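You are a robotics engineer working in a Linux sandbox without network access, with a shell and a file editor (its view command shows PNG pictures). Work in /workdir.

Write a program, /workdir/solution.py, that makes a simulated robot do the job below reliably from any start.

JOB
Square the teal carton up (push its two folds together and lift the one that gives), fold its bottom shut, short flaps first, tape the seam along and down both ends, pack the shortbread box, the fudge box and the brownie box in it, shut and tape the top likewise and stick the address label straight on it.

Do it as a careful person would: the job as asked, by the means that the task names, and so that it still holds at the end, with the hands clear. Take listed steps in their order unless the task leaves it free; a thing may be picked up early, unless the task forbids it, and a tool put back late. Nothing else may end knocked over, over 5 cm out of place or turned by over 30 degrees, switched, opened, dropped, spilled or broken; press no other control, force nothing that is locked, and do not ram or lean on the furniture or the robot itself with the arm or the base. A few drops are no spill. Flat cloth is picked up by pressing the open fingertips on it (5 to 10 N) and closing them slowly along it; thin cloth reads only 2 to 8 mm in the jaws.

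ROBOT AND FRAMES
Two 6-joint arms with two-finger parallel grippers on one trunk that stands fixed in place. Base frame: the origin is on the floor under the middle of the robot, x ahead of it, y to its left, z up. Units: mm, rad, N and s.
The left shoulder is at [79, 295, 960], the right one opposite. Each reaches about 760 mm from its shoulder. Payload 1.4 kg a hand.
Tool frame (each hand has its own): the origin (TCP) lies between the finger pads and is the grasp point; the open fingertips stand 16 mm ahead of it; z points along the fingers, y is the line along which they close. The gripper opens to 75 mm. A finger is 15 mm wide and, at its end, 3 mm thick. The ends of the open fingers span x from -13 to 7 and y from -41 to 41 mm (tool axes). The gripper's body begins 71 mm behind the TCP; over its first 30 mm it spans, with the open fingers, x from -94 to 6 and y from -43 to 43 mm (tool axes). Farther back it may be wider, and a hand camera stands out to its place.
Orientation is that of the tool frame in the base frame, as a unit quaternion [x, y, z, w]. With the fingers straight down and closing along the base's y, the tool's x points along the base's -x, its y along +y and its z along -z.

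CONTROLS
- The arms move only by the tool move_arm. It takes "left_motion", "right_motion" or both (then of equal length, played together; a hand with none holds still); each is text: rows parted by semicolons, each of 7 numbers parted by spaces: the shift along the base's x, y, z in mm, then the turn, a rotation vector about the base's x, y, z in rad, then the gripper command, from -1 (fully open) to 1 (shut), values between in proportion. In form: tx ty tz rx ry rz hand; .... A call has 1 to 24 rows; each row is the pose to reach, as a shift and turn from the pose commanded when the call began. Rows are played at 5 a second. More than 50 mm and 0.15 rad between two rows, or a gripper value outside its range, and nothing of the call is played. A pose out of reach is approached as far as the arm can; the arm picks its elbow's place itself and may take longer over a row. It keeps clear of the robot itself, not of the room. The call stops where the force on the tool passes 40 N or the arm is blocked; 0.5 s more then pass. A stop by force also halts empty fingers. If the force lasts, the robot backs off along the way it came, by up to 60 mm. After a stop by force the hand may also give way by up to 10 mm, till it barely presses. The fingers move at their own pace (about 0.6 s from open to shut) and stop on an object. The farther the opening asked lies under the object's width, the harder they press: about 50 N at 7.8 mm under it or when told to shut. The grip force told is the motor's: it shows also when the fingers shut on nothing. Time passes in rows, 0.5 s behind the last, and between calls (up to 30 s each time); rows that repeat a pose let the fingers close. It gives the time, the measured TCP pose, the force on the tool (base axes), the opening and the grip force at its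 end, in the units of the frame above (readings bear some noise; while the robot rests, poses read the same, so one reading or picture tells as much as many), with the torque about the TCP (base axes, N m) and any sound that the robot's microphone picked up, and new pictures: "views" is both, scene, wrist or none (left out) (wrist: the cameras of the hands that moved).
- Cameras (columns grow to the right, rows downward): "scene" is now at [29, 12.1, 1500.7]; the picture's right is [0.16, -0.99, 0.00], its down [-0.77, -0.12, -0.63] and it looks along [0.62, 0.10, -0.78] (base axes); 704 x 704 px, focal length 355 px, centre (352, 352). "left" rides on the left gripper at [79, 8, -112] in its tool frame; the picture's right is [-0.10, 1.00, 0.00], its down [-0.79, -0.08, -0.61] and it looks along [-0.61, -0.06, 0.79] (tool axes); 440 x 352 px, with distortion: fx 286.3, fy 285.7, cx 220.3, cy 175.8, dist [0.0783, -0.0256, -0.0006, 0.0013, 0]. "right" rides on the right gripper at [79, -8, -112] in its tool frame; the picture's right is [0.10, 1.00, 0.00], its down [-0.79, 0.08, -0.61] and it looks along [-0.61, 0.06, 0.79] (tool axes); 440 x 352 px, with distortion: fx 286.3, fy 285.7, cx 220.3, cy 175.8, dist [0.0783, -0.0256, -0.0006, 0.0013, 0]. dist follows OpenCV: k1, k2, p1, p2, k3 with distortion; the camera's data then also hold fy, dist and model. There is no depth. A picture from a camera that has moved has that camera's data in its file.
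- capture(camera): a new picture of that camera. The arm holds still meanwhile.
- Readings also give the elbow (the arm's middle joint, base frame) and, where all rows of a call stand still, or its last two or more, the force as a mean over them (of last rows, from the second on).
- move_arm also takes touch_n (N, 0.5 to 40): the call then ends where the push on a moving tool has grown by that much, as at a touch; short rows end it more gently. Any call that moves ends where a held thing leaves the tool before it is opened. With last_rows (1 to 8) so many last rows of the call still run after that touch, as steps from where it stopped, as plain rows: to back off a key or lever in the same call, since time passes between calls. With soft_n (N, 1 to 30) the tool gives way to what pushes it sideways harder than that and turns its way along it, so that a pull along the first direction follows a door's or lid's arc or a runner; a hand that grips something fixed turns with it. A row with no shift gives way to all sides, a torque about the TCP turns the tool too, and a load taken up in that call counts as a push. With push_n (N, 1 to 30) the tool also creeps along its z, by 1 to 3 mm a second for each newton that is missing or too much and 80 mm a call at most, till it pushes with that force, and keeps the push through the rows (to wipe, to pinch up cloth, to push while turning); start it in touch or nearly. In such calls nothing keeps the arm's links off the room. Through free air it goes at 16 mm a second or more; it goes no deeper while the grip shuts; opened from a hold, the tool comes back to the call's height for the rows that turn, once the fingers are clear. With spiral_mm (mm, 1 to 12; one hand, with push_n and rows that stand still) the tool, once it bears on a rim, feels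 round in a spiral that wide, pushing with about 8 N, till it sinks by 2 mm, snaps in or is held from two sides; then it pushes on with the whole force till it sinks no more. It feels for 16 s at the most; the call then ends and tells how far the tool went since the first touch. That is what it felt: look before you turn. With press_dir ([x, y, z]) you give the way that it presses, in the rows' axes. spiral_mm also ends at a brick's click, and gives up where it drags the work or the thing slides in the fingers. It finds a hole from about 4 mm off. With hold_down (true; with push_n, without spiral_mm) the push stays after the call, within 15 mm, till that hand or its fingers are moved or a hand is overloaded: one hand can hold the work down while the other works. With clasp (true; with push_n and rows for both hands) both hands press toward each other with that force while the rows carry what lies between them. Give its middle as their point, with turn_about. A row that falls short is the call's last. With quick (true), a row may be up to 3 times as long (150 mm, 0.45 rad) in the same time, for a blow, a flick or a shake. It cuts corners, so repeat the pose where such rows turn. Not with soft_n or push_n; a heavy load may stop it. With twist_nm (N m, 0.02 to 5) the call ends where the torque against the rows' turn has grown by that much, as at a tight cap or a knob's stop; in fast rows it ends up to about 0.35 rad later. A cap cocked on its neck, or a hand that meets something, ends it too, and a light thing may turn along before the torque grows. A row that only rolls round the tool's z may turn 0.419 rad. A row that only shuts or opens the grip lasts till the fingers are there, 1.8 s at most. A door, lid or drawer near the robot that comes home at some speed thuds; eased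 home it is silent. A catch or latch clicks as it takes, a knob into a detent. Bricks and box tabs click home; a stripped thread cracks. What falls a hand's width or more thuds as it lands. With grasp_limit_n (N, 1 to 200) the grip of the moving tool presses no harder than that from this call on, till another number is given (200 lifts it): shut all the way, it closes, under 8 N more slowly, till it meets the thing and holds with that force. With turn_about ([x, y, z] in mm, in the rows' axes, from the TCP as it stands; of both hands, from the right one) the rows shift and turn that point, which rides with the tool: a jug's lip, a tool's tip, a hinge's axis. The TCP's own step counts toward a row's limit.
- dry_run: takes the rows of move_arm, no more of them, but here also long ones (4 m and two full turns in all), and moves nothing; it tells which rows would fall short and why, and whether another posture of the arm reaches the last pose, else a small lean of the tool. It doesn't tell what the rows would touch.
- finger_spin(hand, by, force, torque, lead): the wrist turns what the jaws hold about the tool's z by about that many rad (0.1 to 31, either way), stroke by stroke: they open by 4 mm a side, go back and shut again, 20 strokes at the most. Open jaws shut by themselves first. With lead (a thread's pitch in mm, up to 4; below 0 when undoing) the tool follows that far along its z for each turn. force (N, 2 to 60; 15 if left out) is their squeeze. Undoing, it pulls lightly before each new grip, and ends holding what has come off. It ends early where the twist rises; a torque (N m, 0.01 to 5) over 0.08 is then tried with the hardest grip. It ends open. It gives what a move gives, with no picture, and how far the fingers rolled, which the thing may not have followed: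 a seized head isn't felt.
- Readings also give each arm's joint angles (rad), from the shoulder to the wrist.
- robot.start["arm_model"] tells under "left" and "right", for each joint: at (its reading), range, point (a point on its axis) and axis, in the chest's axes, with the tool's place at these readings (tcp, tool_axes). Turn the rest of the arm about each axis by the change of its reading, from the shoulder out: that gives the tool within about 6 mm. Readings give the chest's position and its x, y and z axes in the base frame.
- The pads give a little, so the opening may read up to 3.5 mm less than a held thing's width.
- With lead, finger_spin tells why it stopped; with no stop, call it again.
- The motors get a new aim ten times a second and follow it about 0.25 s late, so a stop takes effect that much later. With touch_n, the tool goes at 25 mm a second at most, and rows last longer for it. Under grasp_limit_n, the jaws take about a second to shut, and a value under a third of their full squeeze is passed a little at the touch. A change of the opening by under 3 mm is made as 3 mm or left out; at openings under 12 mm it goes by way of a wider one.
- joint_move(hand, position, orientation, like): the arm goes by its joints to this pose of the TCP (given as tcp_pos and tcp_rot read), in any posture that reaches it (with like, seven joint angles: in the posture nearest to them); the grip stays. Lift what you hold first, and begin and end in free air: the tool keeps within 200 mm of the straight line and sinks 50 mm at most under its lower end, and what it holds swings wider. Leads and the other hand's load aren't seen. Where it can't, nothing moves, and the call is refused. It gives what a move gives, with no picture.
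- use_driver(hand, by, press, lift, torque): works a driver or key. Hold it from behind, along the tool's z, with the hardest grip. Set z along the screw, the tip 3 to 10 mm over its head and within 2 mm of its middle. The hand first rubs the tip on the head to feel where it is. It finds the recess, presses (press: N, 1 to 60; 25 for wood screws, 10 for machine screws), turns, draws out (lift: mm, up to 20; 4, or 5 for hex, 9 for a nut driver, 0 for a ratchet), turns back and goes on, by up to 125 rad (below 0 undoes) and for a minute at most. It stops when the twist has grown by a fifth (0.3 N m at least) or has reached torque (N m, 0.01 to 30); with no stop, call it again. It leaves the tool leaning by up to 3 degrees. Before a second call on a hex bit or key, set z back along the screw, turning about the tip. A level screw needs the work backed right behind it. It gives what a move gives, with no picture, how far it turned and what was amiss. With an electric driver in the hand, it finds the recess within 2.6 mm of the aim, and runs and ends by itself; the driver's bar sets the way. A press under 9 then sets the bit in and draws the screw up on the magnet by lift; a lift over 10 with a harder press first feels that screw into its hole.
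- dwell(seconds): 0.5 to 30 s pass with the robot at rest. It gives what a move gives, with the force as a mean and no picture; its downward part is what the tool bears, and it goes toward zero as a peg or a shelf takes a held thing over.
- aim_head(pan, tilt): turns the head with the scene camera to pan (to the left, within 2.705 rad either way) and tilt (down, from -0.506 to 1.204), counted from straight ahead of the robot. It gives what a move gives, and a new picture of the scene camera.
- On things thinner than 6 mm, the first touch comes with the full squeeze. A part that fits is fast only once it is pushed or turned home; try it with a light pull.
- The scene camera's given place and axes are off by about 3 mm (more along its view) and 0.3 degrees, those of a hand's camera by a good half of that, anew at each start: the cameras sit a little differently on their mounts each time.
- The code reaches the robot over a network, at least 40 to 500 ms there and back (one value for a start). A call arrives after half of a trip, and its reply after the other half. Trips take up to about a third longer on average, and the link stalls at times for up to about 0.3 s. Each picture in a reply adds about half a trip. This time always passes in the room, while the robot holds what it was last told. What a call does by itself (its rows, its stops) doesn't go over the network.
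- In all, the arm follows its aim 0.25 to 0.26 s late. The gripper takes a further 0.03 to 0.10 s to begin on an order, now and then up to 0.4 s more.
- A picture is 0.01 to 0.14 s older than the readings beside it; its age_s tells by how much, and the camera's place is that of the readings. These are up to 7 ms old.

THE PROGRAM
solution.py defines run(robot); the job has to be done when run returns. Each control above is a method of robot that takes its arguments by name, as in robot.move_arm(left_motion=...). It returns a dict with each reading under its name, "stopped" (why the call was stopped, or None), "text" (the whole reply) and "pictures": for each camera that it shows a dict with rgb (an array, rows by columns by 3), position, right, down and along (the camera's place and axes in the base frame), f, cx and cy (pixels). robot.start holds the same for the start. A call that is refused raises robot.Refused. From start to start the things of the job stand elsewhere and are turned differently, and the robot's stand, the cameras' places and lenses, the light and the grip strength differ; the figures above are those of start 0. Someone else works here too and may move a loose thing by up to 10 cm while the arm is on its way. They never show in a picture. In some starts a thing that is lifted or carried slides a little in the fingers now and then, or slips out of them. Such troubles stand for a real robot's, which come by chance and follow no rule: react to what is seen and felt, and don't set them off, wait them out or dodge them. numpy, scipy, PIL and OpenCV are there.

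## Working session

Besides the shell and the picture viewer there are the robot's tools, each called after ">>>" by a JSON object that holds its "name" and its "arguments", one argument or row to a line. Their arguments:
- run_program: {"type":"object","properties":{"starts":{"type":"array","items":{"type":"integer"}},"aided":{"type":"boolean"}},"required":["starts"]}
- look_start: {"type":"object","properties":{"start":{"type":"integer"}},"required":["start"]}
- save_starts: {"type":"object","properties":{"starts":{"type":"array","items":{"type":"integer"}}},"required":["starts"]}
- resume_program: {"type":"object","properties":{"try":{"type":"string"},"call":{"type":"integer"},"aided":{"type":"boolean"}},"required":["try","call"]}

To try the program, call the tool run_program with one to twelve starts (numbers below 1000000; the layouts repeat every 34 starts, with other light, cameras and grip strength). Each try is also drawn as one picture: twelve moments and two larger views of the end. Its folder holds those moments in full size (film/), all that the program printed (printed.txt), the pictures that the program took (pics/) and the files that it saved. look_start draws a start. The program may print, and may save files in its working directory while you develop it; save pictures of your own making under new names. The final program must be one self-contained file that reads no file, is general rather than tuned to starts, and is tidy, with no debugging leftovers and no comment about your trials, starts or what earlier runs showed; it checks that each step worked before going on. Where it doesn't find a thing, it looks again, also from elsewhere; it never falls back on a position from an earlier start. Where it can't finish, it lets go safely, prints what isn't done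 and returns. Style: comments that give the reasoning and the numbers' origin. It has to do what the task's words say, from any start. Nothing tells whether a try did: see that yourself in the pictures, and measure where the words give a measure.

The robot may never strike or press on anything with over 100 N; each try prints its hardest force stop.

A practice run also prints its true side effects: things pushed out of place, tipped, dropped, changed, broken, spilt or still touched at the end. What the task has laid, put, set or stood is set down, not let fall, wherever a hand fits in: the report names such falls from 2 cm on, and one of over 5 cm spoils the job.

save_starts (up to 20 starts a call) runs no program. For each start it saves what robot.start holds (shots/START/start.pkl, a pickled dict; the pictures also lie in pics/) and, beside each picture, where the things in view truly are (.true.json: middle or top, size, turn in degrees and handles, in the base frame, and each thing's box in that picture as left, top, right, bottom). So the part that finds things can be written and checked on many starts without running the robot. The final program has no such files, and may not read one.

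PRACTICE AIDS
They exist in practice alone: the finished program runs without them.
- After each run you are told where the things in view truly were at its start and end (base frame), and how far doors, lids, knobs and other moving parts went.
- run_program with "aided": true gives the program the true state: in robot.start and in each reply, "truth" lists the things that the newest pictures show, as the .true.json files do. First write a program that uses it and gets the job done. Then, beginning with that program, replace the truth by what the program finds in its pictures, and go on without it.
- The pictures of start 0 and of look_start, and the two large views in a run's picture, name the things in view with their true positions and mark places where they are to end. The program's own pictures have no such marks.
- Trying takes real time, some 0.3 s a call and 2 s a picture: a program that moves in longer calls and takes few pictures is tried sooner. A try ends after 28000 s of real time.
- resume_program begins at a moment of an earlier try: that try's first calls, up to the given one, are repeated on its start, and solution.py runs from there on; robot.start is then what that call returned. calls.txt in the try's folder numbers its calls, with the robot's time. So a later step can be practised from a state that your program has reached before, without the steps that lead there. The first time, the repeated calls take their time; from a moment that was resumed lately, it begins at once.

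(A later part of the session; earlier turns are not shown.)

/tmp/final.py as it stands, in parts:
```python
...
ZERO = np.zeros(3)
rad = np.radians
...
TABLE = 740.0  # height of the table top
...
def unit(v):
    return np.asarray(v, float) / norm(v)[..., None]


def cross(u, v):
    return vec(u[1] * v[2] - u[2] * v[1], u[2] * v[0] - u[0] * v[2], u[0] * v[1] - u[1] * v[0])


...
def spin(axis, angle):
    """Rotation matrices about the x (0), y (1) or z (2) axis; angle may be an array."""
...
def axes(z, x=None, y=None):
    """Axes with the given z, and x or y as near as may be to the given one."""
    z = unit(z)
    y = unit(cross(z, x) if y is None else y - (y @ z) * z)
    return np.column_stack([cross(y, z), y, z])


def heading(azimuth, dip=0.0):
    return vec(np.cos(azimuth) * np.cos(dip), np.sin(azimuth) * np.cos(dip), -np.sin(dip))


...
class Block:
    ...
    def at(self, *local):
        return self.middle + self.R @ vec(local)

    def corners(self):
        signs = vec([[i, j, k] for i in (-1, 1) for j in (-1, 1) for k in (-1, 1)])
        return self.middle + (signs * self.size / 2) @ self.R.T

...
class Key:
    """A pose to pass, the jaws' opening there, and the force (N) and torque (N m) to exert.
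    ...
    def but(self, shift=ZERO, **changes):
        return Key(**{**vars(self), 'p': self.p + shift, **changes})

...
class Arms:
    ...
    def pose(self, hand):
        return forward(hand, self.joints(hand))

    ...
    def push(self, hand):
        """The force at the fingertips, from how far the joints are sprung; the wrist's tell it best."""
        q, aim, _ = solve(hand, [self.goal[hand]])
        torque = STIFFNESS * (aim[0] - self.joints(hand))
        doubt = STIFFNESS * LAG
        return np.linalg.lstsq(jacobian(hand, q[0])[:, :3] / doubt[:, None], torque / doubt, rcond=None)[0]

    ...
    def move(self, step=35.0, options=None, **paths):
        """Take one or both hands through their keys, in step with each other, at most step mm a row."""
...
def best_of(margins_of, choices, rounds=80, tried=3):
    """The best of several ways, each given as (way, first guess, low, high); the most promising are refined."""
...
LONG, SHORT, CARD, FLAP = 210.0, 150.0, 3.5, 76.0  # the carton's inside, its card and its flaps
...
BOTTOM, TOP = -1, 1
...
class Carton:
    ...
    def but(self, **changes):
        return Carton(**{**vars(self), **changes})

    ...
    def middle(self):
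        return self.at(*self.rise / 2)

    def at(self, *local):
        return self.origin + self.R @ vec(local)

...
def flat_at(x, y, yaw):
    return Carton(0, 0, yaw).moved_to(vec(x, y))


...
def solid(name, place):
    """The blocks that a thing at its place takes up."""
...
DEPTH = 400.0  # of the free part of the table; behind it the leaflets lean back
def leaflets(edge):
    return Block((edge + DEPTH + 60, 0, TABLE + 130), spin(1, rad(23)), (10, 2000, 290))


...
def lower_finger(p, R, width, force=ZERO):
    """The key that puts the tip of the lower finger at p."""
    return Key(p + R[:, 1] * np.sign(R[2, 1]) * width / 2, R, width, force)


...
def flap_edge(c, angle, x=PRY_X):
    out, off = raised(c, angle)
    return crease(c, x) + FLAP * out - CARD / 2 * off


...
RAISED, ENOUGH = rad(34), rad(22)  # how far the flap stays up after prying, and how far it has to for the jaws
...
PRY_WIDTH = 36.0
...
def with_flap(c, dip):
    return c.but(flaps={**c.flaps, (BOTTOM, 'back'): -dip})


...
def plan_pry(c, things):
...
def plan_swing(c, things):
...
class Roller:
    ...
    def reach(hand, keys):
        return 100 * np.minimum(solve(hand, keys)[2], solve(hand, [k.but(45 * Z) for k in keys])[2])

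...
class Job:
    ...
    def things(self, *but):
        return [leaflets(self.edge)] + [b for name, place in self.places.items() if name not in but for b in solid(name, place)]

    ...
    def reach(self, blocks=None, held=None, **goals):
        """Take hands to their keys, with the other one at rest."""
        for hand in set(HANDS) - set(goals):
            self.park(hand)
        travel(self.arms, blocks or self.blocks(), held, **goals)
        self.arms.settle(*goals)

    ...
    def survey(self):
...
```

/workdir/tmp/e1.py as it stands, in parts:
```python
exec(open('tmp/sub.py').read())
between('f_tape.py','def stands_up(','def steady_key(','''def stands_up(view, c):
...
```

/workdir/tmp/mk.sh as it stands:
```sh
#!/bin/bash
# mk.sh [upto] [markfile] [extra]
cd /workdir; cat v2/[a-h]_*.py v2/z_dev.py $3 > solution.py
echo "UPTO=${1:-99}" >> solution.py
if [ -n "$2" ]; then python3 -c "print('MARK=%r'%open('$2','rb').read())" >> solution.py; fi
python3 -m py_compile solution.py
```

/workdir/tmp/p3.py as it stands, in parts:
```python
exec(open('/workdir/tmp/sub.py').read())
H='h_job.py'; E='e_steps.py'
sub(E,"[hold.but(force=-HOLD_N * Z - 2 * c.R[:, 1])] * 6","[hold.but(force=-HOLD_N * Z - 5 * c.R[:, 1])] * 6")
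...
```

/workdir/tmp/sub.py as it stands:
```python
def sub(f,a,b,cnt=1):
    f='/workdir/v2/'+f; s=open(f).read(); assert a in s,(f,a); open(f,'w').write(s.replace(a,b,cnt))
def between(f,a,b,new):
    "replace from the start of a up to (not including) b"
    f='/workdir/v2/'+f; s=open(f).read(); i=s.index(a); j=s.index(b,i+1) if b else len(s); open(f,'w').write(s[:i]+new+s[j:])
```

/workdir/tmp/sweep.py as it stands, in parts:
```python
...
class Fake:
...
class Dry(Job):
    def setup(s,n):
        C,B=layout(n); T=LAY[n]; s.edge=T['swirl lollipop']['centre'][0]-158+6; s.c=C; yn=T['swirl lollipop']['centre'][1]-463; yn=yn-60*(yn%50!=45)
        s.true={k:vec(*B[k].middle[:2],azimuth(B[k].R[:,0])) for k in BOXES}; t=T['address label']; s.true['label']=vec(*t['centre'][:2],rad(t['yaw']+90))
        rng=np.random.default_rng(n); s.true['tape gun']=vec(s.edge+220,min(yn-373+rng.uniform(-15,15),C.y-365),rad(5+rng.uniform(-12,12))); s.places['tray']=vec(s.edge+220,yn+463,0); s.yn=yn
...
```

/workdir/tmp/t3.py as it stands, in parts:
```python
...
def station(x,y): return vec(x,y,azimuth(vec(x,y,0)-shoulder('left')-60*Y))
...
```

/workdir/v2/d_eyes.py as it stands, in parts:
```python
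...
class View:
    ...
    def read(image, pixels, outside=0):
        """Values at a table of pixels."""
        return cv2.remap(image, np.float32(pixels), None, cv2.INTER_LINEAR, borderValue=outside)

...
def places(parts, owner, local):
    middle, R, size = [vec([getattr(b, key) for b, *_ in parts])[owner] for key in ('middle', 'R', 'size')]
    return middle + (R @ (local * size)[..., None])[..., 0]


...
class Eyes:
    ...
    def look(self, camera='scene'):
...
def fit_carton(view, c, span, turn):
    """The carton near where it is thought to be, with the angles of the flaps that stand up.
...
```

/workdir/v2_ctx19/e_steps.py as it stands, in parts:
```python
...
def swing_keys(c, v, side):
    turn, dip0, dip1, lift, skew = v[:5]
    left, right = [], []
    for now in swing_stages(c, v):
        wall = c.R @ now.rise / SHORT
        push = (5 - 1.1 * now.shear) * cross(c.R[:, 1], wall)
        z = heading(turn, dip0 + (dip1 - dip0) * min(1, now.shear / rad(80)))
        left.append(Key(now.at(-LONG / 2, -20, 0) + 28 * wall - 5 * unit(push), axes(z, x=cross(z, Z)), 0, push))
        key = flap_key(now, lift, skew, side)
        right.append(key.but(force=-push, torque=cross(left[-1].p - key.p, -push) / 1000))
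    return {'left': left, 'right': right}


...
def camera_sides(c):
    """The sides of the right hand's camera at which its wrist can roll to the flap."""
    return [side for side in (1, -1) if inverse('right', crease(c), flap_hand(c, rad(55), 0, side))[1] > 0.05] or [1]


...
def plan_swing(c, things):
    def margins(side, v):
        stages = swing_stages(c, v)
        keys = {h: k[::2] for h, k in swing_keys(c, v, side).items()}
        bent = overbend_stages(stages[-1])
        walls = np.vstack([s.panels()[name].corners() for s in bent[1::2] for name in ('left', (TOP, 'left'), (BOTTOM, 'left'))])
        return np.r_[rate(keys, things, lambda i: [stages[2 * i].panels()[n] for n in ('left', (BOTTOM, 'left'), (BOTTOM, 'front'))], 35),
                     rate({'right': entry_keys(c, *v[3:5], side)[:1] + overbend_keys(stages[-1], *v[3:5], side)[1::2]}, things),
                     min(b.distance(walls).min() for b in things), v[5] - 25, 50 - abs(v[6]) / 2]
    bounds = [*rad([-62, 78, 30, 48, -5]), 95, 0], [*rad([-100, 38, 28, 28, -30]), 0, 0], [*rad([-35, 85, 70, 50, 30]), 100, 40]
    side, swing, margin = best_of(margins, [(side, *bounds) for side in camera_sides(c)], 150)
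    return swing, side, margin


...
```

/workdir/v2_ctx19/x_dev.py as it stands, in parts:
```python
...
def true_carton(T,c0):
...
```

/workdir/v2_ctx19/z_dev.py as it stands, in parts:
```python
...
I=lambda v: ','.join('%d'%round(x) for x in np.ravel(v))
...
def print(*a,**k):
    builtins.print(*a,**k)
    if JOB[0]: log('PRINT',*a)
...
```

```bash
cd /workdir; cat v2/f_tape.py; grep -n "def pry_flap" -A 55 v2_ctx17/h_job.py
```

```text
# ------------------------------------------------------------------ taping

ROLLER = 12.0
GUN_BALLS = vec([[x, 29, 0, 19] for x in (-280, -250, -220, -190)] + [[0, 0, z, 13] for z in (-17, 17)] + [[-40, 22, 0, 30]]
                + [[-113 + 25 * np.cos(a), 58 + 25 * np.sin(a), 0, 38] for a in rad(np.arange(0, 360, 60))])


def gun_grip(lean, way, along):
    """Fingertips and tool axes, in the gun's axes, for a grip on its handle; way 1 has the camera toward the nose."""
    return vec(along - 235, 29, -17), axes(vec(np.sin(lean), 0, -np.cos(lean)), x=way * X)


GRIP_POINT, GRIP_AXES = gun_grip(rad(10), 1, 52)


def gun_key(roller, G, force=ZERO):
    p, R = roller + G @ GRIP_POINT, G @ GRIP_AXES
    return Key(p, R, 0, force, cross(roller - p, force) / 1000, GUN_WEIGHT, (GUN_CENTRE - GRIP_POINT) @ GRIP_AXES)


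def gun_held():
    return np.column_stack([(GUN_BALLS[:, :3] - GRIP_POINT) @ GRIP_AXES, GUN_BALLS[:, 3]])


def pivot_keys(place, to, way, lean):
    """The gun is turned and slid where it lies."""
    p, R = gun_grip(lean, way, 40)
    return [Key(roller + G @ p + 3 * Z, G @ R) for roller, G in (gun_at(*now) for now in np.linspace(place, to, 9))]


def plan_pivot(place, to, blocks):
    def margins(way, v):
        keys = [k.but(width=48) for k in pivot_keys(place, to, way, *v)[::4]]
        return np.r_[rate({'right': keys + [k.but(70 * Z) for k in keys[::2]]}, blocks, spare=40), 40 - 30 * abs(v[0])]
    way, v, margin = best_of(margins, [(way, [0], [-0.6], [0.6]) for way in (1, -1)], 25)
    return pivot_keys(place, to, way, *v), margin


STATION = vec(475, -135)  # where both arms reach the standing carton best


def work_place(place, station, blocks):
    """The wrist can't roll to the working grip until the gun's nose points well to the left; a far gun comes nearer too."""
    def worth(to):
        key = gun_key(*gun_at(*to))
        nose = min(b.distance(gun_at(*to)[0]) for b in blocks) - 10
        return merit(np.r_[rate({'right': [key, key.but(100 * Z)]}, blocks, spare=40), nose]) - norm((to - place) * (0.08, 0.08, 8))
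    # It also makes way for the carton, by 90 mm at most: the table goes on for at least 115 mm beyond it.
    ys = np.maximum(np.minimum(place[1] + vec(0, 35, 70), station[1] - 295), place[1] - 90)
    return max((vec(place[0] - x, y, yaw) for x in (0, 35, 70) for y in set(ys) for yaw in rad(np.arange(35, 100, 8))), key=worth)


def gun_axes(ahead, pitch):
    """The gun standing on its roller; at a pitch over a right angle its handle leans ahead."""
    nose, side = ahead * np.cos(pitch) - Z * np.sin(pitch), cross(Z, ahead)
    return np.column_stack([nose, cross(side, nose), side])


def lid(c):
    """The middle of the seam on a standing carton whose upper flaps are shut."""
    return c.middle + (RIM['long'] + CARD / 2) * Z


WALL = LONG / 2 + CARD + ROLLER  # from the middle of the seam to the roller on an end wall
LEG = 50.0  # of tape down each end
LAST_PITCH = rad(146)  # at less than 135 degrees the blade meets the far wall


def best_yaw(x, y):
    """With the seam pointing at the left shoulder, the right wrist passes between the body and the left elbow."""
    return azimuth(vec(x, y, 0) - shoulder('left') - 15 * Y)


def gun_skew(c):
    """On a carton that is turned too far to the right, the gun is held askew at the seam's end."""
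    return np.clip(best_yaw(*c.middle[:2]) - rad(3) - c.yaw, 0, rad(6))


def tape_axes(c):
    """x along the seam, toward the left end, and z up."""
    return axes(Z, x=-c.R[:, 0])


def tape_key(c, at, pitch, force=ZERO, skew=0.0):
    """The roller at a place and with a force, both in the seam's axes."""
    F = tape_axes(c)
    return gun_key(lid(c) + F @ at, spin(2, skew) @ gun_axes(F[:, 0], pitch), F @ force)


def long_edges(c):
    """Where the free edges of the near and the far long flap stand, across the seam."""
    return vec([side * ((SHORT + CARD) / 2 - FLAP * np.sin(c.flaps[upper_end(c), wall])) for side, wall in zip((-1, 1), long_walls(c))])


def seam_key(c, dip, angle):
    """The left hand's fingertips, one on each long flap 60 mm from its crease, near the left end; at first they are centred on the gap."""
    aside = np.interp(angle, rad([40, 64]), (long_edges(c).mean(), 0))
    p = lid(c) - 60 * c.R[:, 0] + aside * cross(Z, c.R[:, 0]) + (60 * np.cos(angle) + 7 * np.cos(dip)) * Z
    width = min(75, SHORT + CARD - 120 * np.sin(angle))
    return Key(p, axes(heading(c.yaw, dip), y=cross(Z, c.R[:, 0])), width, -14 * np.sin(angle) * Z)


def plan_seam(c, things):
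    def keys(dip):
        return [seam_key(c, dip, angle) for angle in rad([40, 52, 64, 76, 90])]

    def worth(dip):
        return 20 * dip + min(15, rate({'left': keys(dip) + [keys(dip)[0].but(40 * Z, force=ZERO)]}, things).min())
    return keys(max(rad([50, 46, 42, 38, 34, 30]), key=worth))


def stands_up(view, c):
    """How teal the picture is where the near long flap, had the fingers missed it, would show beyond the shut carton."""
    flap = folded(c, WALLS, rad(50)).panels()[upper_end(c), long_walls(c)[0]]
    points = vec([flap.at(x, y, 0) for x in np.linspace(-95, 95, 39) for y in np.linspace(0, 32, 8)])
    return view.amount('teal', points[first_hit(view.eye, points - 15 * Z - view.eye, carton_parts(c))[0] == ''])


def steady_key(c, v):
    """The left hand presses on the far flap, clear of the gun."""
    along, aside, turn, dip, roll = v
    z = heading(c.yaw + turn, dip)
    R = axes(z, y=cross(Z, z)) @ spin(2, roll)
    return Key(lid(c) - along * c.R[:, 0] + aside * cross(Z, c.R[:, 0]) + R @ (np.clip(3 * R[2], -1, 1) * (7, 3, 0)), R, 0, -13 * Z)


def plan_steady(c, things):
    way = (0, ROLLER, rad(118)), (WALL + 10, 18, LAST_PITCH), (WALL, -LEG, LAST_PITCH)
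    keys = [tape_key(c, vec(x, 0, z), pitch, -4 * Z, gun_skew(c)) for x, z, pitch in way]
    body, gun = [c.body()], gun_held()

    def margins(_, v):
        key = steady_key(c, v)
        hand = arm_balls('left', solve('left', [key])[0], np.zeros(1))[0]
        gap = min((cdist(k.p + gun[:, :3] @ k.R.T, hand) - RADII - gun[:, 3:]).min() for k in keys)
        return np.r_[rate({'left': [key] * 3, 'right': keys}, things, lambda i: body, 25), gap]
    choices = [(None, [70, 55, -0.55, 0.55, roll], [20, 40, -1.2, 0.45, -2], [80, 58, 0.3, 1.3, 2]) for roll in (-1.3, -0.5, 0.3)]
    _, v, margin = best_of(margins, choices, 150)
    return steady_key(c, v), margin


class Roller:
    """Leads the gun's roller by the joints' readings, in the seam's axes, and listens to the tape."""

    def __init__(self, arms, c):
        self.arms, self.c = arms, c
        self.offset, self.skew, self.heard = np.zeros(3), 0.0, ''

    def place(self):
        tip, R = self.arms.pose('right')
        return (tip - R @ GRIP_AXES.T @ GRIP_POINT - lid(self.c)) @ tape_axes(self.c)

    def has_heard(self, sound):
        """Whether that sound was made since the last time of asking."""
        heard, self.heard = self.heard, self.heard.replace(sound, '')
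        return sound in heard

    def insist(self, step, **paths):
        """While the tape joins gun and carton there is no way back, so a move that was stopped is made again."""
        for left in (2, 1, 0):
            try:
                return self.arms.move(step, **paths)
            except Trouble as trouble:
                if not left or self.arms.opening('right') < 15 or isinstance(trouble, Short):
                    raise
            finally:
                self.heard += ''.join(line for line in self.arms.reading['text'].splitlines() if line.startswith('heard'))

    def swing(self, angle):
        """Turn the gun about the upright through its roller."""
        key, turn = self.arms.goal['right'], spin(2, angle)
        roller = key.p - key.R @ GRIP_AXES.T @ GRIP_POINT
        self.skew += angle
        with suppress(Short):
            self.insist(30, right=key.but(p=roller + turn @ (key.p - roller), R=turn @ key.R))

    def go(self, x, z, pitch, force=ZERO, free='', step=8):
        """What the roller misses across the seam, and along the axes named free, is made up for in the next move.

        Where the robot keeps the hand off its other arm or its body, 3 degrees of skew give it 17 mm more room.
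        """
        aim = vec(x, 0, z)
        for left in (3, 2, 1, 0):
            try:
                self.insist(step, right=tape_key(self.c, aim + self.offset, pitch, force, self.skew))
                break
            except Short as short:
                if not left:
                    raise
                self.swing(rad(3 if 'other arm' in str(short) else -3))
        self.offset -= 0.6 * (self.place() - aim) * ['x' in free, True, 'z' in free]


def taped(view, c):
    """Whether both ends and the middle of the seam look less teal than the flaps beside them."""
    def teal(x, ys):
        return view.amount('teal', [lid(c) + tape_axes(c) @ vec(x + dx, y, 0) for dx in (-15, 0, 15) for y in ys])
    return all(teal(x, (-8, 0, 8)) < 0.15 + 0.5 * teal(x, (-52, -44, 44, 52)) for x in (-80, 0, 80))


# ---------------------------------------------------------------- labelling

LABEL_ASIDE = 42.0  # from the seam, on the flap toward the robot, as the leaflet shows it
# The fingertips' way as the label is laid: back from where its far end is to lie, and up from the lid.
LAYING = ((61, 70), (61, 52), (62, 44), (68, 35), (73, 24), (77, 12), (78, 5))


def pinch_key(label, side, dip):
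    """The jaws above and below the label's overhanging end, 12 mm in."""
    return Key(label.at(-33, 0, -2), axes(heading(azimuth(label.R[:, 0]), dip), x=side * label.R[:, 1]), 26)


def peel_keys(label, key):
    return [key.but(label.R @ vec(shift), width=0) for shift in ((-5, 0, 10), (-10, 0, 25), (-30, 0, 55), (-50, 0, 75))]


def label_place(c):
    return Block(lid(c) - LABEL_ASIDE * cross(Z, c.R[:, 0]), spin(2, c.yaw), (90, 56, 0.3))


def lay_keys(c, side, way):
    """The label hangs from the jaws; its far end sticks first, and the rest is lowered without slack."""
    place = label_place(c)
    R = axes(heading(c.yaw, rad(30)), x=side * place.R[:, 1])
    return [Key(place.at(45 - back, 0, up), R) for back, up in way]


def plan_label(label, c, things):
    def margins(side, v):
        key = pinch_key(label, side, *v)
        return np.r_[rate({'left': [key.but(-40 * key.R[:, 2]), key, peel_keys(label, key)[-1]]}, things + [c.body()], spare=30),
                     rate({'left': lay_keys(c, side, LAYING[::6])}, things, lambda i: [c.body()], 30), 30 - 60 * abs(v[0] - 0.42)]
    side, v, margin = best_of(margins, [(side, [0.42], [0.25], [0.55]) for side in (1, -1)], 20)
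    return side, v[0], margin


def press_keys(points, turns, width, force, v):
    """The fingertips side by side on level surfaces, pressing down; the hand turns with the thing it presses on."""
    way, dip = v
    R = axes(heading(way, dip), y=heading(way + np.pi / 2))
    return [Key(p + 7 * np.cos(dip) * Z, spin(2, turn) @ R, width, force) for p, turn in zip(points, turns)]


def plan_press(points, turns, width, blocks, ways, hands=HANDS):
    """The hand and its keys for pressing on these points; ways are the ranges of the azimuths in which it may point."""
    def margins(hand, v):
        keys = press_keys(points[::len(points) - 1], turns[::len(turns) - 1], width, -6 * Z, v)
        return np.r_[rate({hand: keys + [k.but(40 * Z, force=ZERO) for k in keys]}, blocks, spare=25, table=False), 30 * v[1]]
    choices = [(hand, [(low + high) / 2, dip], [low, 0.6], [high, 1.5]) for hand in hands for low, high in ways for dip in (0.85, 1.3)]
    hand, v, margin = best_of(margins, choices, 50)
    return hand, press_keys(points, turns, width, ZERO, v), margin
340:    def pry_flap(self):
341-        """Under the edge of the upper bottom flap there is a gap of 5 mm: the lower finger feels for it and hooks in."""
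342-        arms, c = self.arms, with_flap(self.c, 0)
343-        keys, lift, _ = plan_pry(c, self.things())
344-        self.reach(**{hand: k[0] for hand, k in keys.items()})
345-        self.carton_unmoved()
346-        R, ahead, edge = keys['right'][0].R, c.R[:, 1], flap_edge(c, 0)
347-
348-        def low(p, force=ZERO, width=PRY_WIDTH):
349-            return lower_finger(p, R, width, force)
350-
351-        def tip():
352-            return arms.pose('right')[0] - low(ZERO).p
353-        hold, top = keys['left'][1], edge + 12 * ahead + CARD * Z
354-        arms.move(20, left=hold.but(10 * Z, force=ZERO), right=low(top + 12 * Z))
355-        arms.move(6, left=hold, right=[low(top), low(top - 3 * Z, -1.5 * Z)])
356-        # Where the finger meets the flap's face gives the height; where it then meets its edge, the distance.
357-        up = min((tip() - top)[2], 4)
358-        start = (edge - 12 * ahead) * (1, 1, 0) + (TABLE + CARD + up) * Z
359-        arms.move(10, right=[low(tip() + 8 * Z), low(start + 16 * Z), low(start)])
360-        arms.move(5, right=low(start + 20 * ahead - (tip() - start)[2] * Z))
361-        hooked = tip()
362-        arms.move(5, right=[low(hooked, 2 * ahead), low(hooked + 3 * Z, 2.5 * ahead + Z)])
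363-        # The pad clings to the edge. Wedging it deeper would shove the carton, so it lifts till the flap takes a set.
364-        way = unit(Z + 0.5 * ahead)
365-        for _ in range(12):
366-            angle = np.arcsin(np.clip(((tip() - hooked)[2] - 5) / FLAP, 0, 1))
367-            if angle > rad(31):
368-                break
369-            arms.move(right=[low(tip() + 4 * way, np.clip(arms.push('right') @ way + 1, 2.5, 8) * way)] * 2)
370-        arms.wait(4)
371-        shift = np.clip((tip() - flap_edge(c, angle)) @ ahead - 5, -8, 20) * ahead + (up - 2) * Z
372-        inside = [low(shift + flap_edge(c, rad(10)) + depth * R[:, 2]) for depth in (4, 17)]
373-        shutting = [low(shift + flap_edge(c, rad(20)) + 18 * R[:, 2], 2 * way, width) for width in (PRY_WIDTH, 18, 4)]
374-        bend, further, loose, away = [k.but(shift) for k in keys['right'][3:]]
375-        arms.move(6, right=inside)
376-        arms.move(6, dict(grasp_limit_n=45), right=shutting + [bend] * 4)
377-        self.hold('right', CARD + 4, 'flap')
378-        # Held bent for some seconds, the flap stays up by itself.
379-        arms.move(10, right=further)
380-        arms.wait(6)
381-        off = hold.but(force=ZERO)
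382-        arms.move(12, right=[loose.but(width=0)] * 2 + [loose] * 2 + [away])
383-        arms.move(12, left=[off, off.but(40 * Z)])
384-        self.see_carton(with_flap(c, RAISED), with_flap(c, RAISED / 2))
385-        if -self.c.flaps[BOTTOM, 'back'] < ENOUGH:
386-            raise Trouble('the flap did not stay up')
387-
388-    def swing(self):
389-        """The left hand pushes its fold toward the other one, which the right hand lifts by the flap next to it."""
390-        arms = self.arms
391-        if self.c.shear < rad(15) and -self.c.flaps[BOTTOM, 'back'] < ENOUGH:
392-            self.pry_flap()
393-        c = self.c
394-        swing, side, _ = plan_swing(c, self.things())
395-        keys, entry, (dip, skew) = swing_keys(c, swing, side), entry_keys(c, *swing[3:5], side), swing[3:5]
```

```bash
cd /workdir; cat > tmp/x7.py <<'E'

def prelude(job):
    self=job
    arms, c = self.arms, with_flap(self.c, 0)
    self.reach(**{hand: k[0] for hand, k in plan_pry(c, self.things())[0].items()})
    seen, share = fit_carton(self.eyes.look('right'), self.c, 15, 0.05)
    c = with_flap(seen, 0)
    keys = plan_pry(c, self.things())[0]
    R, ahead, edge = keys['right'][0].R, c.R[:, 1], flap_edge(c, 0)
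    def low(p, force=ZERO, width=PRY_WIDTH): return lower_finger(p, R, width, force)
    def tip(): return arms.pose('right')[0] - low(ZERO).p
    def say(w):
        job.eyes.look(); t=true_carton(TRUTH,c)
        print(w,((tip()-edge)@c.R).round(1),'z-table %.1f'%(tip()[2]-TABLE),(arms.push('right')@c.R).round(1),'flap %.1f shear %.1f'%(np.degrees(t.flaps[BOTTOM,'back']),np.degrees(t.shear)),I(t.middle))
    hold, top = keys['left'][1], edge + 12 * ahead + CARD * Z
    arms.move(20, left=hold.but(10 * Z, force=ZERO), right=low(top + 12 * Z)); say('above')
    arms.move(6, left=hold, right=[low(top), low(top - 5 * Z, -1.0 * Z)]); say('f1')
    arms.move(6, right=[low(top - 5 * Z, -2.5 * Z)]*2); say('f2.5')
    arms.move(6, right=[low(top - 5 * Z, -4 * Z)]*2); say('f4')
    aim=(edge - 32 * ahead) * (1, 1, 0) + TABLE * Z
    arms.move(10, right=[low(top+12*Z), low(aim + 25 * Z)]); say('up')
    arms.move(6, right=[low(aim + 2 * Z), low(aim - 4 * Z, -Z)]); say('table')
    arms.move(6, right=[low(aim - 4 * Z, -3*Z)]*2); say('table3')
    arms.move(10, right=[low(aim + 25 * Z)])
E
tmp/mk.sh 0 runs/119_start44/mark_2.pkl tmp/x7.py; ls runs | tail -3
```

```text
119_start64
119_start84
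119_start91
```

>>> {"name": "resume_program", "arguments": {
  "try": "119_start44",
  "call": 153,
  "aided": true
}}

```text
start 44: the program ran to its end; ended at 458 s after 19 calls; force stops 1, the hardest at 40 N; side effects: oc carton left is still touched; oc carton left bottom is still touched; picture: runs/120_start44/film.png
truly, at the start (base frame, mm): shortbread box middle [348.0, 77.0, 759.0], turned 86.0 degrees; teal carton inside top [465.0, -162.0, 818.0], turned -104.0 degrees; fudge box middle [449.0, 125.0, 756.0], turned -93.0 degrees; brownie box middle [470.0, 0.0, 758.0], turned 3.0 degrees; address label middle [556.0, 82.0, 815.0], turned -87.0 degrees; teal carton back bottom flap middle [386.0, -296.0, 751.0], turned to 0.0 degrees (shut 90.0, open 0.0); teal carton front bottom flap middle [422.0, -151.0, 742.0], turned to 0.0 degrees (shut 90.0, open 0.0); teal carton left bottom flap middle [433.0, -123.0, 748.0], turned to 0.0 degrees (shut 90.0, open 0.0); teal carton back wall middle [473.0, -318.0, 751.0], turned to 178.0 degrees (shut 90.0, open 0.0); teal carton left wall middle [516.0, -143.0, 748.0], turned to 2.0 degrees (shut 90.0, open 0.0); peppermint stick middle [401.0, 308.0, 772.0], turned 0.0 degrees; swirl lollipop middle [448.0, 308.0, 779.0], turned -90.0 degrees; teal carton back top flap middle [559.0, -339.0, 751.0], turned to 0.0 degrees (shut 90.0, open 0.0); teal carton front top flap middle [595.0, -194.0, 742.0], turned to 0.0 degrees (shut 90.0, open 0.0); teal carton left top flap middle [598.0, -164.0, 748.0], turned to 0.0 degrees (shut 90.0, open 0.0); red-dotted tree biscuit middle [555.0, 242.0, 779.0], turned 0.0 degrees
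truly, at the end (base frame, mm): teal carton middle [484.0, -136.0, 742.0], turned -91.0 degrees; shortbread box middle [348.0, 77.0, 759.0], turned 86.0 degrees; teal carton inside top [439.0, -135.0, 818.0], turned -91.0 degrees; fudge box middle [449.0, 125.0, 756.0], turned -93.0 degrees; brownie box middle [336.0, -483.0, 758.0], turned 61.0 degrees; address label middle [556.0, 82.0, 815.0], turned -87.0 degrees; teal carton left wall middle [484.0, -106.0, 748.0], turned to 2.0 degrees (shut 90.0, open 0.0); teal carton left bottom flap middle [399.0, -105.0, 748.0], turned to 0.3 degrees (shut 90.0, open 0.0); teal carton front bottom flap middle [395.0, -135.0, 742.0], turned to -0.0 degrees (shut 90.0, open 0.0); teal carton back bottom flap middle [393.0, -285.0, 751.0], turned to 0.5 degrees (shut 90.0, open 0.0); teal carton left top flap middle [569.0, -107.0, 748.0], turned to 0.0 degrees (shut 90.0, open 0.0); teal carton front top flap middle [572.0, -137.0, 742.0], turned to 0.0 degrees (shut 90.0, open 0.0); teal carton right bottom flap middle [397.0, -315.0, 744.0], turned to -0.1 degrees (shut 90.0, open 0.0); teal carton back wall middle [482.0, -286.0, 751.0], turned to 178.0 degrees (shut 90.0, open 0.0); teal carton back top flap middle [571.0, -287.0, 751.0], turned to 0.0 degrees (shut 90.0, open 0.0); label feeder middle [594.0, 84.0, 777.0], turned -87.0 degrees
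truly, parts that move: teal carton back bottom flap turns from 90 (shut) to 0 (open) degrees: 0 at the start, 0 to 0.6 on the way, 0.5 at the end; teal carton front bottom flap turns from 90 (shut) to 0 (open) degrees: 0 at the start, 0 to 0 on the way, -0 at the end; teal carton left bottom flap turns from 90 (shut) to 0 (open) degrees: 0 at the start, 0 to 0.3 on the way, 0.3 at the end; teal carton back wall turns from 90 (shut) to 0 (open) degrees: 178 at the start, 178 to 178 on the way, 178 at the end; teal carton left wall turns from 90 (shut) to 0 (open) degrees: 2 at the start, 2 to 2 on the way, 2 at the end; teal carton back top flap turns from 90 (shut) to 0 (open) degrees: 0 at the start, 0 to 0 on the way, 0 at the end; teal carton front top flap turns from 90 (shut) to 0 (open) degrees: 0 at the start, 0 to 0 on the way, 0 at the end; teal carton left top flap turns from 90 (shut) to 0 (open) degrees: 0 at the start, 0 to 0 on the way, 0 at the end
above [-0.4 12.  14.7] z-table 23.5 [ 0.6 -1.5  2. ] flap 0.0 shear 2.0 482,-210,746
f1 [-0.6 12.7  4.5] z-table 13.2 [-2.2  5.7 -8.9] flap 0.6 shear 2.0 482,-210,746
f2.5 [-0.7 12.1  3.9] z-table 12.7 [ -2.2   5.7 -10.5] flap 0.6 shear 2.0 483,-210,746
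f4 [-0.3 13.3  4.8] z-table 13.5 [ -2.3   5.6 -12.5] flap 0.6 shear 2.0 483,-210,746
up [ -1.  -31.7  16.9] z-table 25.6 [ 0.5 -1.4  2.6] flap 0.5 shear 2.0 483,-211,746
table [  0.7 -35.2  -6.3] z-table 2.4 [ -3.5   8.9 -13.6] flap 0.5 shear 2.0 483,-211,746
table3 [  0.8 -35.1  -6.4] z-table 2.4 [ -3.5   8.8 -15.5] flap 0.5 shear 2.0 483,-211,746
```

```bash
cd /workdir; export OMP_NUM_THREADS=1; cat tmp/lib2.py; grep -n '!' runs/119_start44/log.txt | head; cat > tmp/f1.py <<'E'
import sys
sys.argv=['x']
exec(open('/workdir/tmp/sweep.py').read())
for n in (3,10,12,13,16,28,9,11,20,21,29,33,0,5):
    job=Dry(Fake(n)); job.setup(n); job.survey()
    x,y,_=job.station
    things = [leaflets(job.edge), *solid('label', job.places['label']), *solid('tape gun', job.gun_work)]
    F=solid('label', job.places['label'])[0].corners()
    print(n,'edge',int(job.edge),'st',I(job.station[:2]),'feeder',I(F.min(0)[:2]),I(F.max(0)[:2]),'gun',I(job.gun_work*(1,1,57)),'flat0',I(job.c.middle[:2]),int(57.3*job.c.yaw))
    for yaw,corner in ((-90,142),(-71,188)):
        f=flat_at(min(x, 475, job.edge + DEPTH - corner), max(job.gun_work[1] + 290, y - 75, -235), rad(yaw))
        s=plan_swing(with_flap(f,RAISED),things); print('   ',yaw,I(f.middle[:2]),'swing',I(s[2]),I(57.3*s[0][:5]),s[1],'pry',I(plan_pry(with_flap(f,0),things)[1]),flush=True)
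E
timeout 500 python3 tmp/f1.py
```

```text
import pickle,numpy as np,glob,time
np.set_printoptions(precision=2,suppress=True,linewidth=170)
exec(''.join(open(f).read() for f in sorted(glob.glob('/workdir/v2/[a-h]_*.py'))))
LAY=pickle.load(open('/workdir/tmp/layouts.pkl','rb'))
I=lambda v: ','.join('%d'%round(x) for x in np.ravel(v))
def layout(n):
    T=LAY[n]; t=T.get('teal carton')
    if t: c=np.array(t['centre'][:2]); yaw=t['yaw']
    else:
        k=[k for k in T if k.startswith('teal carton') and 'axis' in T[k] and 'flap' in k and ('front' in k or 'back' in k or 'left' in k)]
        t=T[k[0]]; ax=np.array(t['axis'][:2]); ax=ax if ax[1]<0 else -ax; yaw=np.degrees(np.arctan2(ax[1],ax[0])); a=ax/np.linalg.norm(ax); U=np.array([-a[1],a[0]])
        c=np.array(t['centre'][:2])-a*{'front':0,'back':150,'left':-30}[k[0].split()[2]]-U*(1 if 'top' in k[0] else -1)*(85 if 'left' in k[0] else 89)
    C=Carton(*c,rad(yaw)); B={}
    for k in('shortbread box','fudge box','brownie box'): t=T[k]; B[k]=Block(t['centre'],spin(2,rad(t['yaw'])),t['size'])
    t=T['address label']; R=spin(2,rad(t['yaw'])); B['feeder']=Block(vec(*t['centre'][:2],777)+R@vec(0,38,0),R,(120,118,75))
    g=T.get('red tape gun',{'centre':list(C.at(373,29,0)[:2])+[769],'yaw':yaw+95}); R=spin(2,rad(g['yaw'])); c=vec(g['centre'])
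    B['roll']=Block(c+R@vec(28,12,0),R,(110,110,58)); B['handle']=Block(c+R@vec(-94,-17,0),R,(120,22,32)); B['nose']=Block(c+R@vec(110,-30,0),R,(90,60,58))
    B['leaflet']=Block((max(C.x+314,B['brownie box'].middle[0]+110),C.y-25,873),np.eye(3),(60,400,266))
    return C,B
28:90    ! stopped in row 6 (right hand): the force on the tool passed its limit at 40 N (the readings are from after the stop); the commanded pose is now the measured one
166:314    ! None heard: snap
3 edge 196 st 452,-187 feeder 472,-15 590,105 gun 381,-555,35 flat0 375,-280 -90
    -90 452,-235 swing 15,-1,54,16,101,37,62,49,33,83,21,19,21,58,100,20,73,50 -90,77,44,47,-18 1 pry 36,26,13,21,21,81,17,25,19,15
    -71 408,-235 swing 64,43,38,30,101,61,32,50,78,87,101,35,42,59,96,30,75,42 -67,79,28,50,20 -1 pry 47,38,35,10,9,83,43,31,37,8
10 edge 296 st 475,-135 feeder 532,21 656,147 gun 446,-467,51 flat0 490,-245 -103
    -90 475,-177 swing 23,-4,51,23,104,52,70,58,47,77,46,35,47,62,98,33,75,49 -81,85,37,49,-11 1 pry 72,28,23,37,33,86,19,24,21,26
    -71 475,-177 swing 65,41,38,29,96,52,37,65,70,90,92,33,55,67,83,31,73,50 -62,67,28,50,-1 -1 pry 56,43,34,21,42,72,42,32,37,21
12 edge 346 st 491,-190 feeder 506,-59 646,83 gun 496,-519,43 flat0 498,-298 -86
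    -90 475,-229 swing 80,-10,39,26,88,54,65,38,80,88,95,33,64,55,87,30,63,50 -69,54,29,49,28 -1 pry 36,34,21,24,31,80,21,16,24,23
    -71 475,-229 swing 54,29,38,27,94,65,57,61,73,90,85,46,69,64,86,30,61,47 -50,73,28,50,7 -1 pry 43,37,24,22,42,79,42,26,37,23
13 edge 196 st 452,-187 feeder 472,-15 590,105 gun 381,-570,35 flat0 375,-280 -90
    -90 452,-235 swing 15,-1,54,16,101,37,62,49,33,83,21,19,21,58,100,20,73,50 -90,77,44,47,-18 1 pry 36,26,13,21,21,81,17,25,19,15
    -71 408,-235 swing 62,45,38,30,101,61,42,49,79,87,100,34,42,59,97,30,75,43 -66,85,28,50,21 -1 pry 47,38,35,10,9,83,43,31,37,8
16 edge 246 st 475,-156 feeder 504,-5 628,121 gun 396,-491,43 flat0 437,-234 -90
    -90 475,-201 swing 53,2,46,-14,100,41,27,52,78,86,71,22,38,60,83,32,75,50 -48,85,33,50,18 -1 pry 63,32,28,31,35,83,21,14,25,24
    -71 458,-201 swing 63,32,38,29,102,45,28,65,69,92,76,28,40,66,83,30,75,50 -61,85,28,50,-4 -1 pry 61,35,32,18,33,75,43,30,37,17
28 edge 246 st 475,-135 feeder 490,20 620,152 gun 431,-448,51 flat0 348,-193 -88
    -90 475,-158 swing 45,3,32,-15,78,36,20,34,79,86,71,19,39,52,82,30,75,46 -35,38,28,46,28 -1 pry 102,21,23,43,32,87,17,20,24,26
    -71 458,-158 swing 49,21,38,28,103,48,30,63,72,90,84,29,50,66,84,30,68,49 -54,85,28,50,3 -1 pry 95,36,34,18,33,70,42,28,37,17
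9 edge 196 st 452,-176 feeder 472,85 590,205 gun 346,-476,43 flat0 375,-180 -90
    -90 452,-186 swing 59,32,51,24,104,49,69,55,40,81,46,33,44,61,100,20,75,50 -91,78,37,49,-15 1 pry 45,49,26,33,25,86,20,32,18,19
    -71 408,-186 swing 60,48,38,30,104,34,10,62,73,92,100,20,16,65,85,61,75,47 -70,85,28,50,5 -1 pry 80,85,43,6,3,75,40,32,37,8
11 edge 196 st 452,-176 feeder 479,152 614,289 gun 346,-476,43 flat0 339,-146 -82
    -90 452,-186 swing 78,63,43,27,101,51,69,55,40,82,46,35,47,61,100,20,67,50 -81,73,31,50,-16 1 pry 51,91,31,32,24,87,21,25,18,20
    -71 408,-186 swing 60,48,38,30,104,34,10,62,73,92,100,20,16,65,85,92,75,47 -70,85,28,50,5 -1 pry 80,85,43,6,3,75,40,32,37,8
20 edge 196 st 452,-181 feeder 480,104 606,232 gun 381,-485,43 flat0 342,-193 -96
    -90 452,-195 swing 79,39,43,27,101,51,69,53,37,83,46,35,48,60,100,20,75,50 -82,74,31,50,-18 1 pry 52,71,27,30,26,86,21,26,18,19
    -71 408,-195 swing 63,53,38,30,104,40,25,60,74,91,101,28,32,64,86,74,75,38 -70,85,28,50,9 -1 pry 80,86,42,6,3,76,40,32,37,8
21 edge 196 st 452,-181 feeder 508,108 628,230 gun 381,-490,43 flat0 394,-195 -70
    -90 452,-200 swing 74,49,44,27,101,49,69,54,37,83,49,33,44,60,100,20,73,50 -86,74,32,50,-18 1 pry 34,44,46,29,26,85,19,14,26,19
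    -71 408,-200 swing 70,54,41,29,104,42,24,60,74,91,98,30,34,63,87,72,75,37 -70,85,30,50,9 -1 pry 78,87,41,6,4,77,41,32,37,8
29 edge 196 st 452,-181 feeder 467,99 600,234 gun 381,-491,43 flat0 328,-169 -104
    -90 452,-201 swing 71,40,43,28,101,48,69,54,37,83,52,32,43,60,100,20,75,50 -88,74,31,50,-18 1 pry 32,45,45,28,26,85,19,14,26,19
    -71 408,-201 swing 75,51,43,28,103,40,26,60,74,91,95,29,33,64,86,71,75,36 -70,80,31,50,8 -1 pry 78,88,40,6,4,77,41,32,37,8
33 edge 196 st 452,-170 feeder 466,187 586,309 gun 346,-470,43 flat0 406,-78 -84
    -90 452,-180 swing 69,68,38,30,102,51,69,54,38,82,46,36,46,60,99,20,68,50 -85,73,28,49,-16 1 pry 78,85,29,35,25,87,23,22,18,19
    -71 408,-180 swing 61,51,38,30,105,33,10,62,73,92,102,19,15,65,85,92,75,47 -72,85,28,50,6 -1 pry 80,84,44,6,3,74,40,32,37,8
0 edge 346 st 491,-130 feeder 643,138 800,296 gun 496,-430,51 flat0 499,-103 -80
    -90 475,-140 swing 57,97,38,30,99,62,69,60,50,75,56,46,64,63,98,147,75,50 -90,52,28,50,-9 1 pry 88,84,30,50,32,88,25,22,19,26
    -71 475,-140 swing 76,77,38,30,106,60,46,58,75,89,102,41,73,63,84,161,75,50 -70,82,28,50,11 -1 pry 70,89,44,22,40,68,43,32,37,22
5 edge 346 st 491,-135 feeder 609,-10 761,144 gun 496,-519,43 flat0 509,-288 -59
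    -90 475,-210 swing 66,56,38,30,95,56,71,52,36,83,59,37,54,60,99,62,75,50 -89,57,28,50,-19 1 pry 39,96,31,18,29,66,43,25,37,15
    -71 475,-210 swing 78,80,38,30,101,68,61,58,75,89,99,48,73,63,88,87,75,50 -70,78,28,50,11 -1 pry 44,95,30,21,41,76,43,28,37,22
```

```bash
cd /workdir; export OMP_NUM_THREADS=1; python3 - <<'E'
exec(open('tmp/sub.py').read())
sub('e_steps.py',"""        z = heading(turn, dip0 + (dip1 - dip0) * min(1, now.shear / rad(80)))
        left.append(Key(now.at(-LONG / 2, -20, 0) + 28 * wall - 5 * unit(push), axes(z, x=cross(z, Z)), 0, push))
""","""        part = min(1, now.shear / rad(80))
        z = heading(turn, dip0 + (dip1 - dip0) * part)
        R = axes(z, x=cross(z, Z)) @ spin(2, v[7] * (1 - part))  # at first it may be rolled, to pass the label's feeder
        left.append(Key(now.at(-LONG / 2, -20, 0) + 28 * wall - 5 * unit(push), R, 0, push))
""")
sub('e_steps.py',"""    bounds = [*rad([-62, 78, 30, 48, -5]), 95, 0], [*rad([-100, 38, 28, 28, -30]), 0, 0], [*rad([-35, 85, 70, 50, 30]), 100, 40]
    side, swing, margin = best_of(margins, [(side, *bounds) for side in camera_sides(c)], 150)
""","""    bounds = [*rad([-100, 38, 28, 28, -30]), 0, 0, -1.6], [*rad([-35, 85, 70, 50, 30]), 100, 40, 1.6]
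    side, swing, margin = best_of(margins, [(side, [*rad([-62, 78, 30, 48, -5]), 95, 0, roll], *bounds) for side in camera_sides(c) for roll in (0, -1.2,1.2)], 150)
""")
E
sed -i 's/for yaw,corner in ((-90,142),(-71,188))/for yaw,corner in ((-90,142),)/; s/I(57.3\*s\[0\]\[:5\]),/I(57.3*s[0][:5]),I(s[0][5:]*(1,1,57)),/' tmp/f1.py; timeout 500 python3 tmp/f1.py
```

```text
3 edge 196 st 452,-187 feeder 472,-15 590,105 gun 381,-555,35 flat0 375,-280 -90
    -90 452,-235 swing 30,13,55,19,101,48,45,42,80,89,85,32,46,57,88,20,75,50 -89,75,42,50,25 100,0,91 -1 pry 36,26,13,21,21,81,17,25,19,15
10 edge 296 st 475,-135 feeder 532,21 656,147 gun 446,-467,51 flat0 490,-245 -103
    -90 475,-177 swing 81,-1,38,28,94,62,69,46,30,83,40,45,55,57,98,33,75,50 -75,54,28,47,-20 100,0,61 1 pry 72,28,23,37,33,86,19,24,21,26
12 edge 346 st 491,-190 feeder 506,-59 646,83 gun 496,-519,43 flat0 498,-298 -86
    -90 475,-229 swing 79,-8,38,26,91,38,66,58,74,87,90,18,25,62,83,30,60,50 -68,58,28,49,11 85,0,59 -1 pry 36,34,21,24,31,80,21,16,24,23
13 edge 196 st 452,-187 feeder 472,-15 590,105 gun 381,-570,35 flat0 375,-280 -90
    -90 452,-235 swing 30,13,55,19,101,48,57,42,80,89,85,32,46,57,88,20,75,50 -89,75,42,50,25 100,0,91 -1 pry 36,26,13,21,21,81,17,25,19,15
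16 edge 246 st 475,-156 feeder 504,-5 628,121 gun 396,-491,43 flat0 437,-234 -90
    -90 475,-201 swing 53,5,38,-14,87,46,72,60,51,76,32,27,34,63,98,32,75,50 -46,54,28,50,-9 100,0,72 1 pry 63,32,28,31,35,83,21,14,25,24
28 edge 246 st 475,-135 feeder 490,20 620,152 gun 431,-448,51 flat0 348,-193 -88
    -90 475,-158 swing 50,4,38,-14,95,46,69,58,52,72,29,29,39,62,98,30,75,50 -40,65,28,46,-5 100,0,60 1 pry 102,21,23,43,32,87,17,20,24,26
9 edge 196 st 452,-176 feeder 472,85 590,205 gun 346,-476,43 flat0 375,-180 -90
    -90 452,-186 swing 76,35,50,24,103,49,69,56,41,81,44,33,44,61,100,20,75,50 -90,68,38,50,-15 100,0,53 1 pry 45,49,26,33,25,86,20,32,18,19
11 edge 196 st 452,-176 feeder 479,152 614,289 gun 346,-476,43 flat0 339,-146 -82
    -90 452,-186 swing 64,54,38,30,102,52,69,55,39,82,49,36,48,60,100,20,75,50 -90,68,28,50,-17 100,0,20 1 pry 51,91,31,32,24,87,21,25,18,20
20 edge 196 st 452,-181 feeder 480,104 606,232 gun 381,-485,43 flat0 342,-193 -96
    -90 452,-195 swing 84,46,38,27,101,51,69,53,36,83,47,35,48,60,100,20,75,50 -72,74,28,50,-18 100,0,21 1 pry 52,71,27,30,26,86,21,26,18,19
21 edge 196 st 452,-181 feeder 508,108 628,230 gun 381,-490,43 flat0 394,-195 -70
    -90 452,-200 swing 74,46,39,29,97,51,69,52,35,84,49,35,48,60,100,20,75,50 -84,61,29,50,-19 100,0,13 1 pry 34,44,46,29,26,85,19,14,26,19
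29 edge 196 st 452,-181 feeder 467,99 600,234 gun 381,-491,43 flat0 328,-169 -104
    -90 452,-201 swing 72,42,44,28,99,50,69,52,36,84,47,34,46,60,100,20,75,50 -88,64,32,50,-19 100,0,6 1 pry 32,45,45,28,26,85,19,14,26,19
33 edge 196 st 452,-170 feeder 466,187 586,309 gun 346,-470,43 flat0 406,-78 -84
    -90 452,-180 swing 62,74,38,30,104,53,69,55,39,82,46,38,48,60,100,20,75,50 -90,74,28,50,-17 100,0,23 1 pry 78,85,29,35,25,87,23,22,18,19
0 edge 346 st 491,-130 feeder 643,138 800,296 gun 496,-430,51 flat0 499,-103 -80
    -90 475,-140 swing 57,92,38,30,103,61,69,60,51,75,56,45,63,63,98,147,75,50 -90,65,28,50,-9 100,0,35 1 pry 88,84,30,50,32,88,25,22,19,26
5 edge 346 st 491,-135 feeder 609,-10 761,144 gun 496,-519,43 flat0 509,-288 -59
    -90 475,-210 swing 65,58,38,30,96,56,71,52,36,83,60,37,53,60,99,62,75,50 -90,62,28,50,-19 100,0,-11 1 pry 39,96,31,18,29,66,43,25,37,15
```

```bash
cd /workdir; export OMP_NUM_THREADS=1; cat > tmp/f2.py <<'E'
import sys
args=sys.argv[1:]; sys.argv=['x']; A=[int(a) for a in args]
exec(open('/workdir/tmp/sweep.py').read())
_b=best_of
best_of=lambda m,c,r=80,t=3: _b(m,c,r*3,4)
for n in A:
    job=Dry(Fake(n)); job.setup(n); job.survey()
    x,y,_=job.station
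    things = [leaflets(job.edge), *solid('label', job.places['label']), *solid('tape gun', job.gun_work)]
    for dx in (0,-30):
        f=flat_at(min(x, 475, job.edge + DEPTH - 142)+dx, max(job.gun_work[1] + 290, y - 75, -235), rad(-90))
        s=plan_swing(with_flap(f,RAISED),things); print(n,I(f.middle[:2]),'swing',I(s[2]),I(57.3*s[0][:5]),I(s[0][5:]*(1,1,57)),s[1],'pry',I(plan_pry(with_flap(f,0),things)[1]),flush=True)
E
timeout 550 python3 tmp/f2.py 10 12 3 > tmp/a.txt & timeout 550 python3 tmp/f2.py 16 28 > tmp/b.txt; wait; cat tmp/a.txt tmp/b.txt
```

```text
10 475,-177 swing 70,2,49,9,98,54,70,58,47,77,43,37,49,63,99,33,75,50 -95,58,46,50,-11 100,0,91 1 pry 74,29,24,37,33,86,21,23,20,26
10 445,-177 swing 84,18,47,22,96,47,69,57,44,80,41,32,42,62,100,33,75,50 -83,55,39,50,-13 100,0,91 1 pry 88,52,28,35,21,88,23,23,19,18
12 475,-229 swing 77,-6,38,26,95,51,62,31,80,88,96,31,61,50,86,30,49,50 -67,67,28,47,30 74,0,51 -1 pry 34,33,21,25,31,80,22,16,23,22
12 445,-229 swing 74,2,38,26,87,46,70,46,30,87,39,29,40,58,100,30,70,50 -68,47,28,50,-23 95,0,66 1 pry 43,44,25,22,21,82,21,17,20,14
3 452,-235 swing 38,12,55,18,101,50,43,40,80,89,85,34,47,56,89,20,75,50 -89,74,43,50,26 100,0,91 -1 pry 50,33,22,22,23,81,21,15,23,15
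3 422,-235 swing 86,17,51,18,99,41,47,40,81,89,89,27,26,56,89,45,75,48 -92,64,42,50,27 100,3,91 -1 pry 61,49,25,18,13,84,21,17,18,8
16 475,-201 swing 31,-1,48,4,98,49,71,58,47,78,29,30,41,63,98,32,75,43 -92,60,50,50,-12 100,14,76 1 pry 70,32,23,31,34,83,22,16,23,25
16 445,-201 swing 76,0,20,26,86,50,69,50,34,85,44,34,43,59,100,33,75,50 -67,38,28,50,-20 100,0,72 1 pry 70,36,30,27,22,86,22,19,20,18
28 475,-158 swing 77,-4,55,-2,103,50,70,63,58,72,32,33,42,65,98,30,74,48 -87,73,55,50,-4 99,3,91 1 pry 102,22,19,43,32,87,20,21,22,26
28 445,-158 swing 82,-5,30,27,91,54,69,57,43,80,44,40,42,62,100,30,75,48 -71,43,28,50,-14 100,3,80 1 pry 106,31,25,41,21,89,22,22,21,18
```

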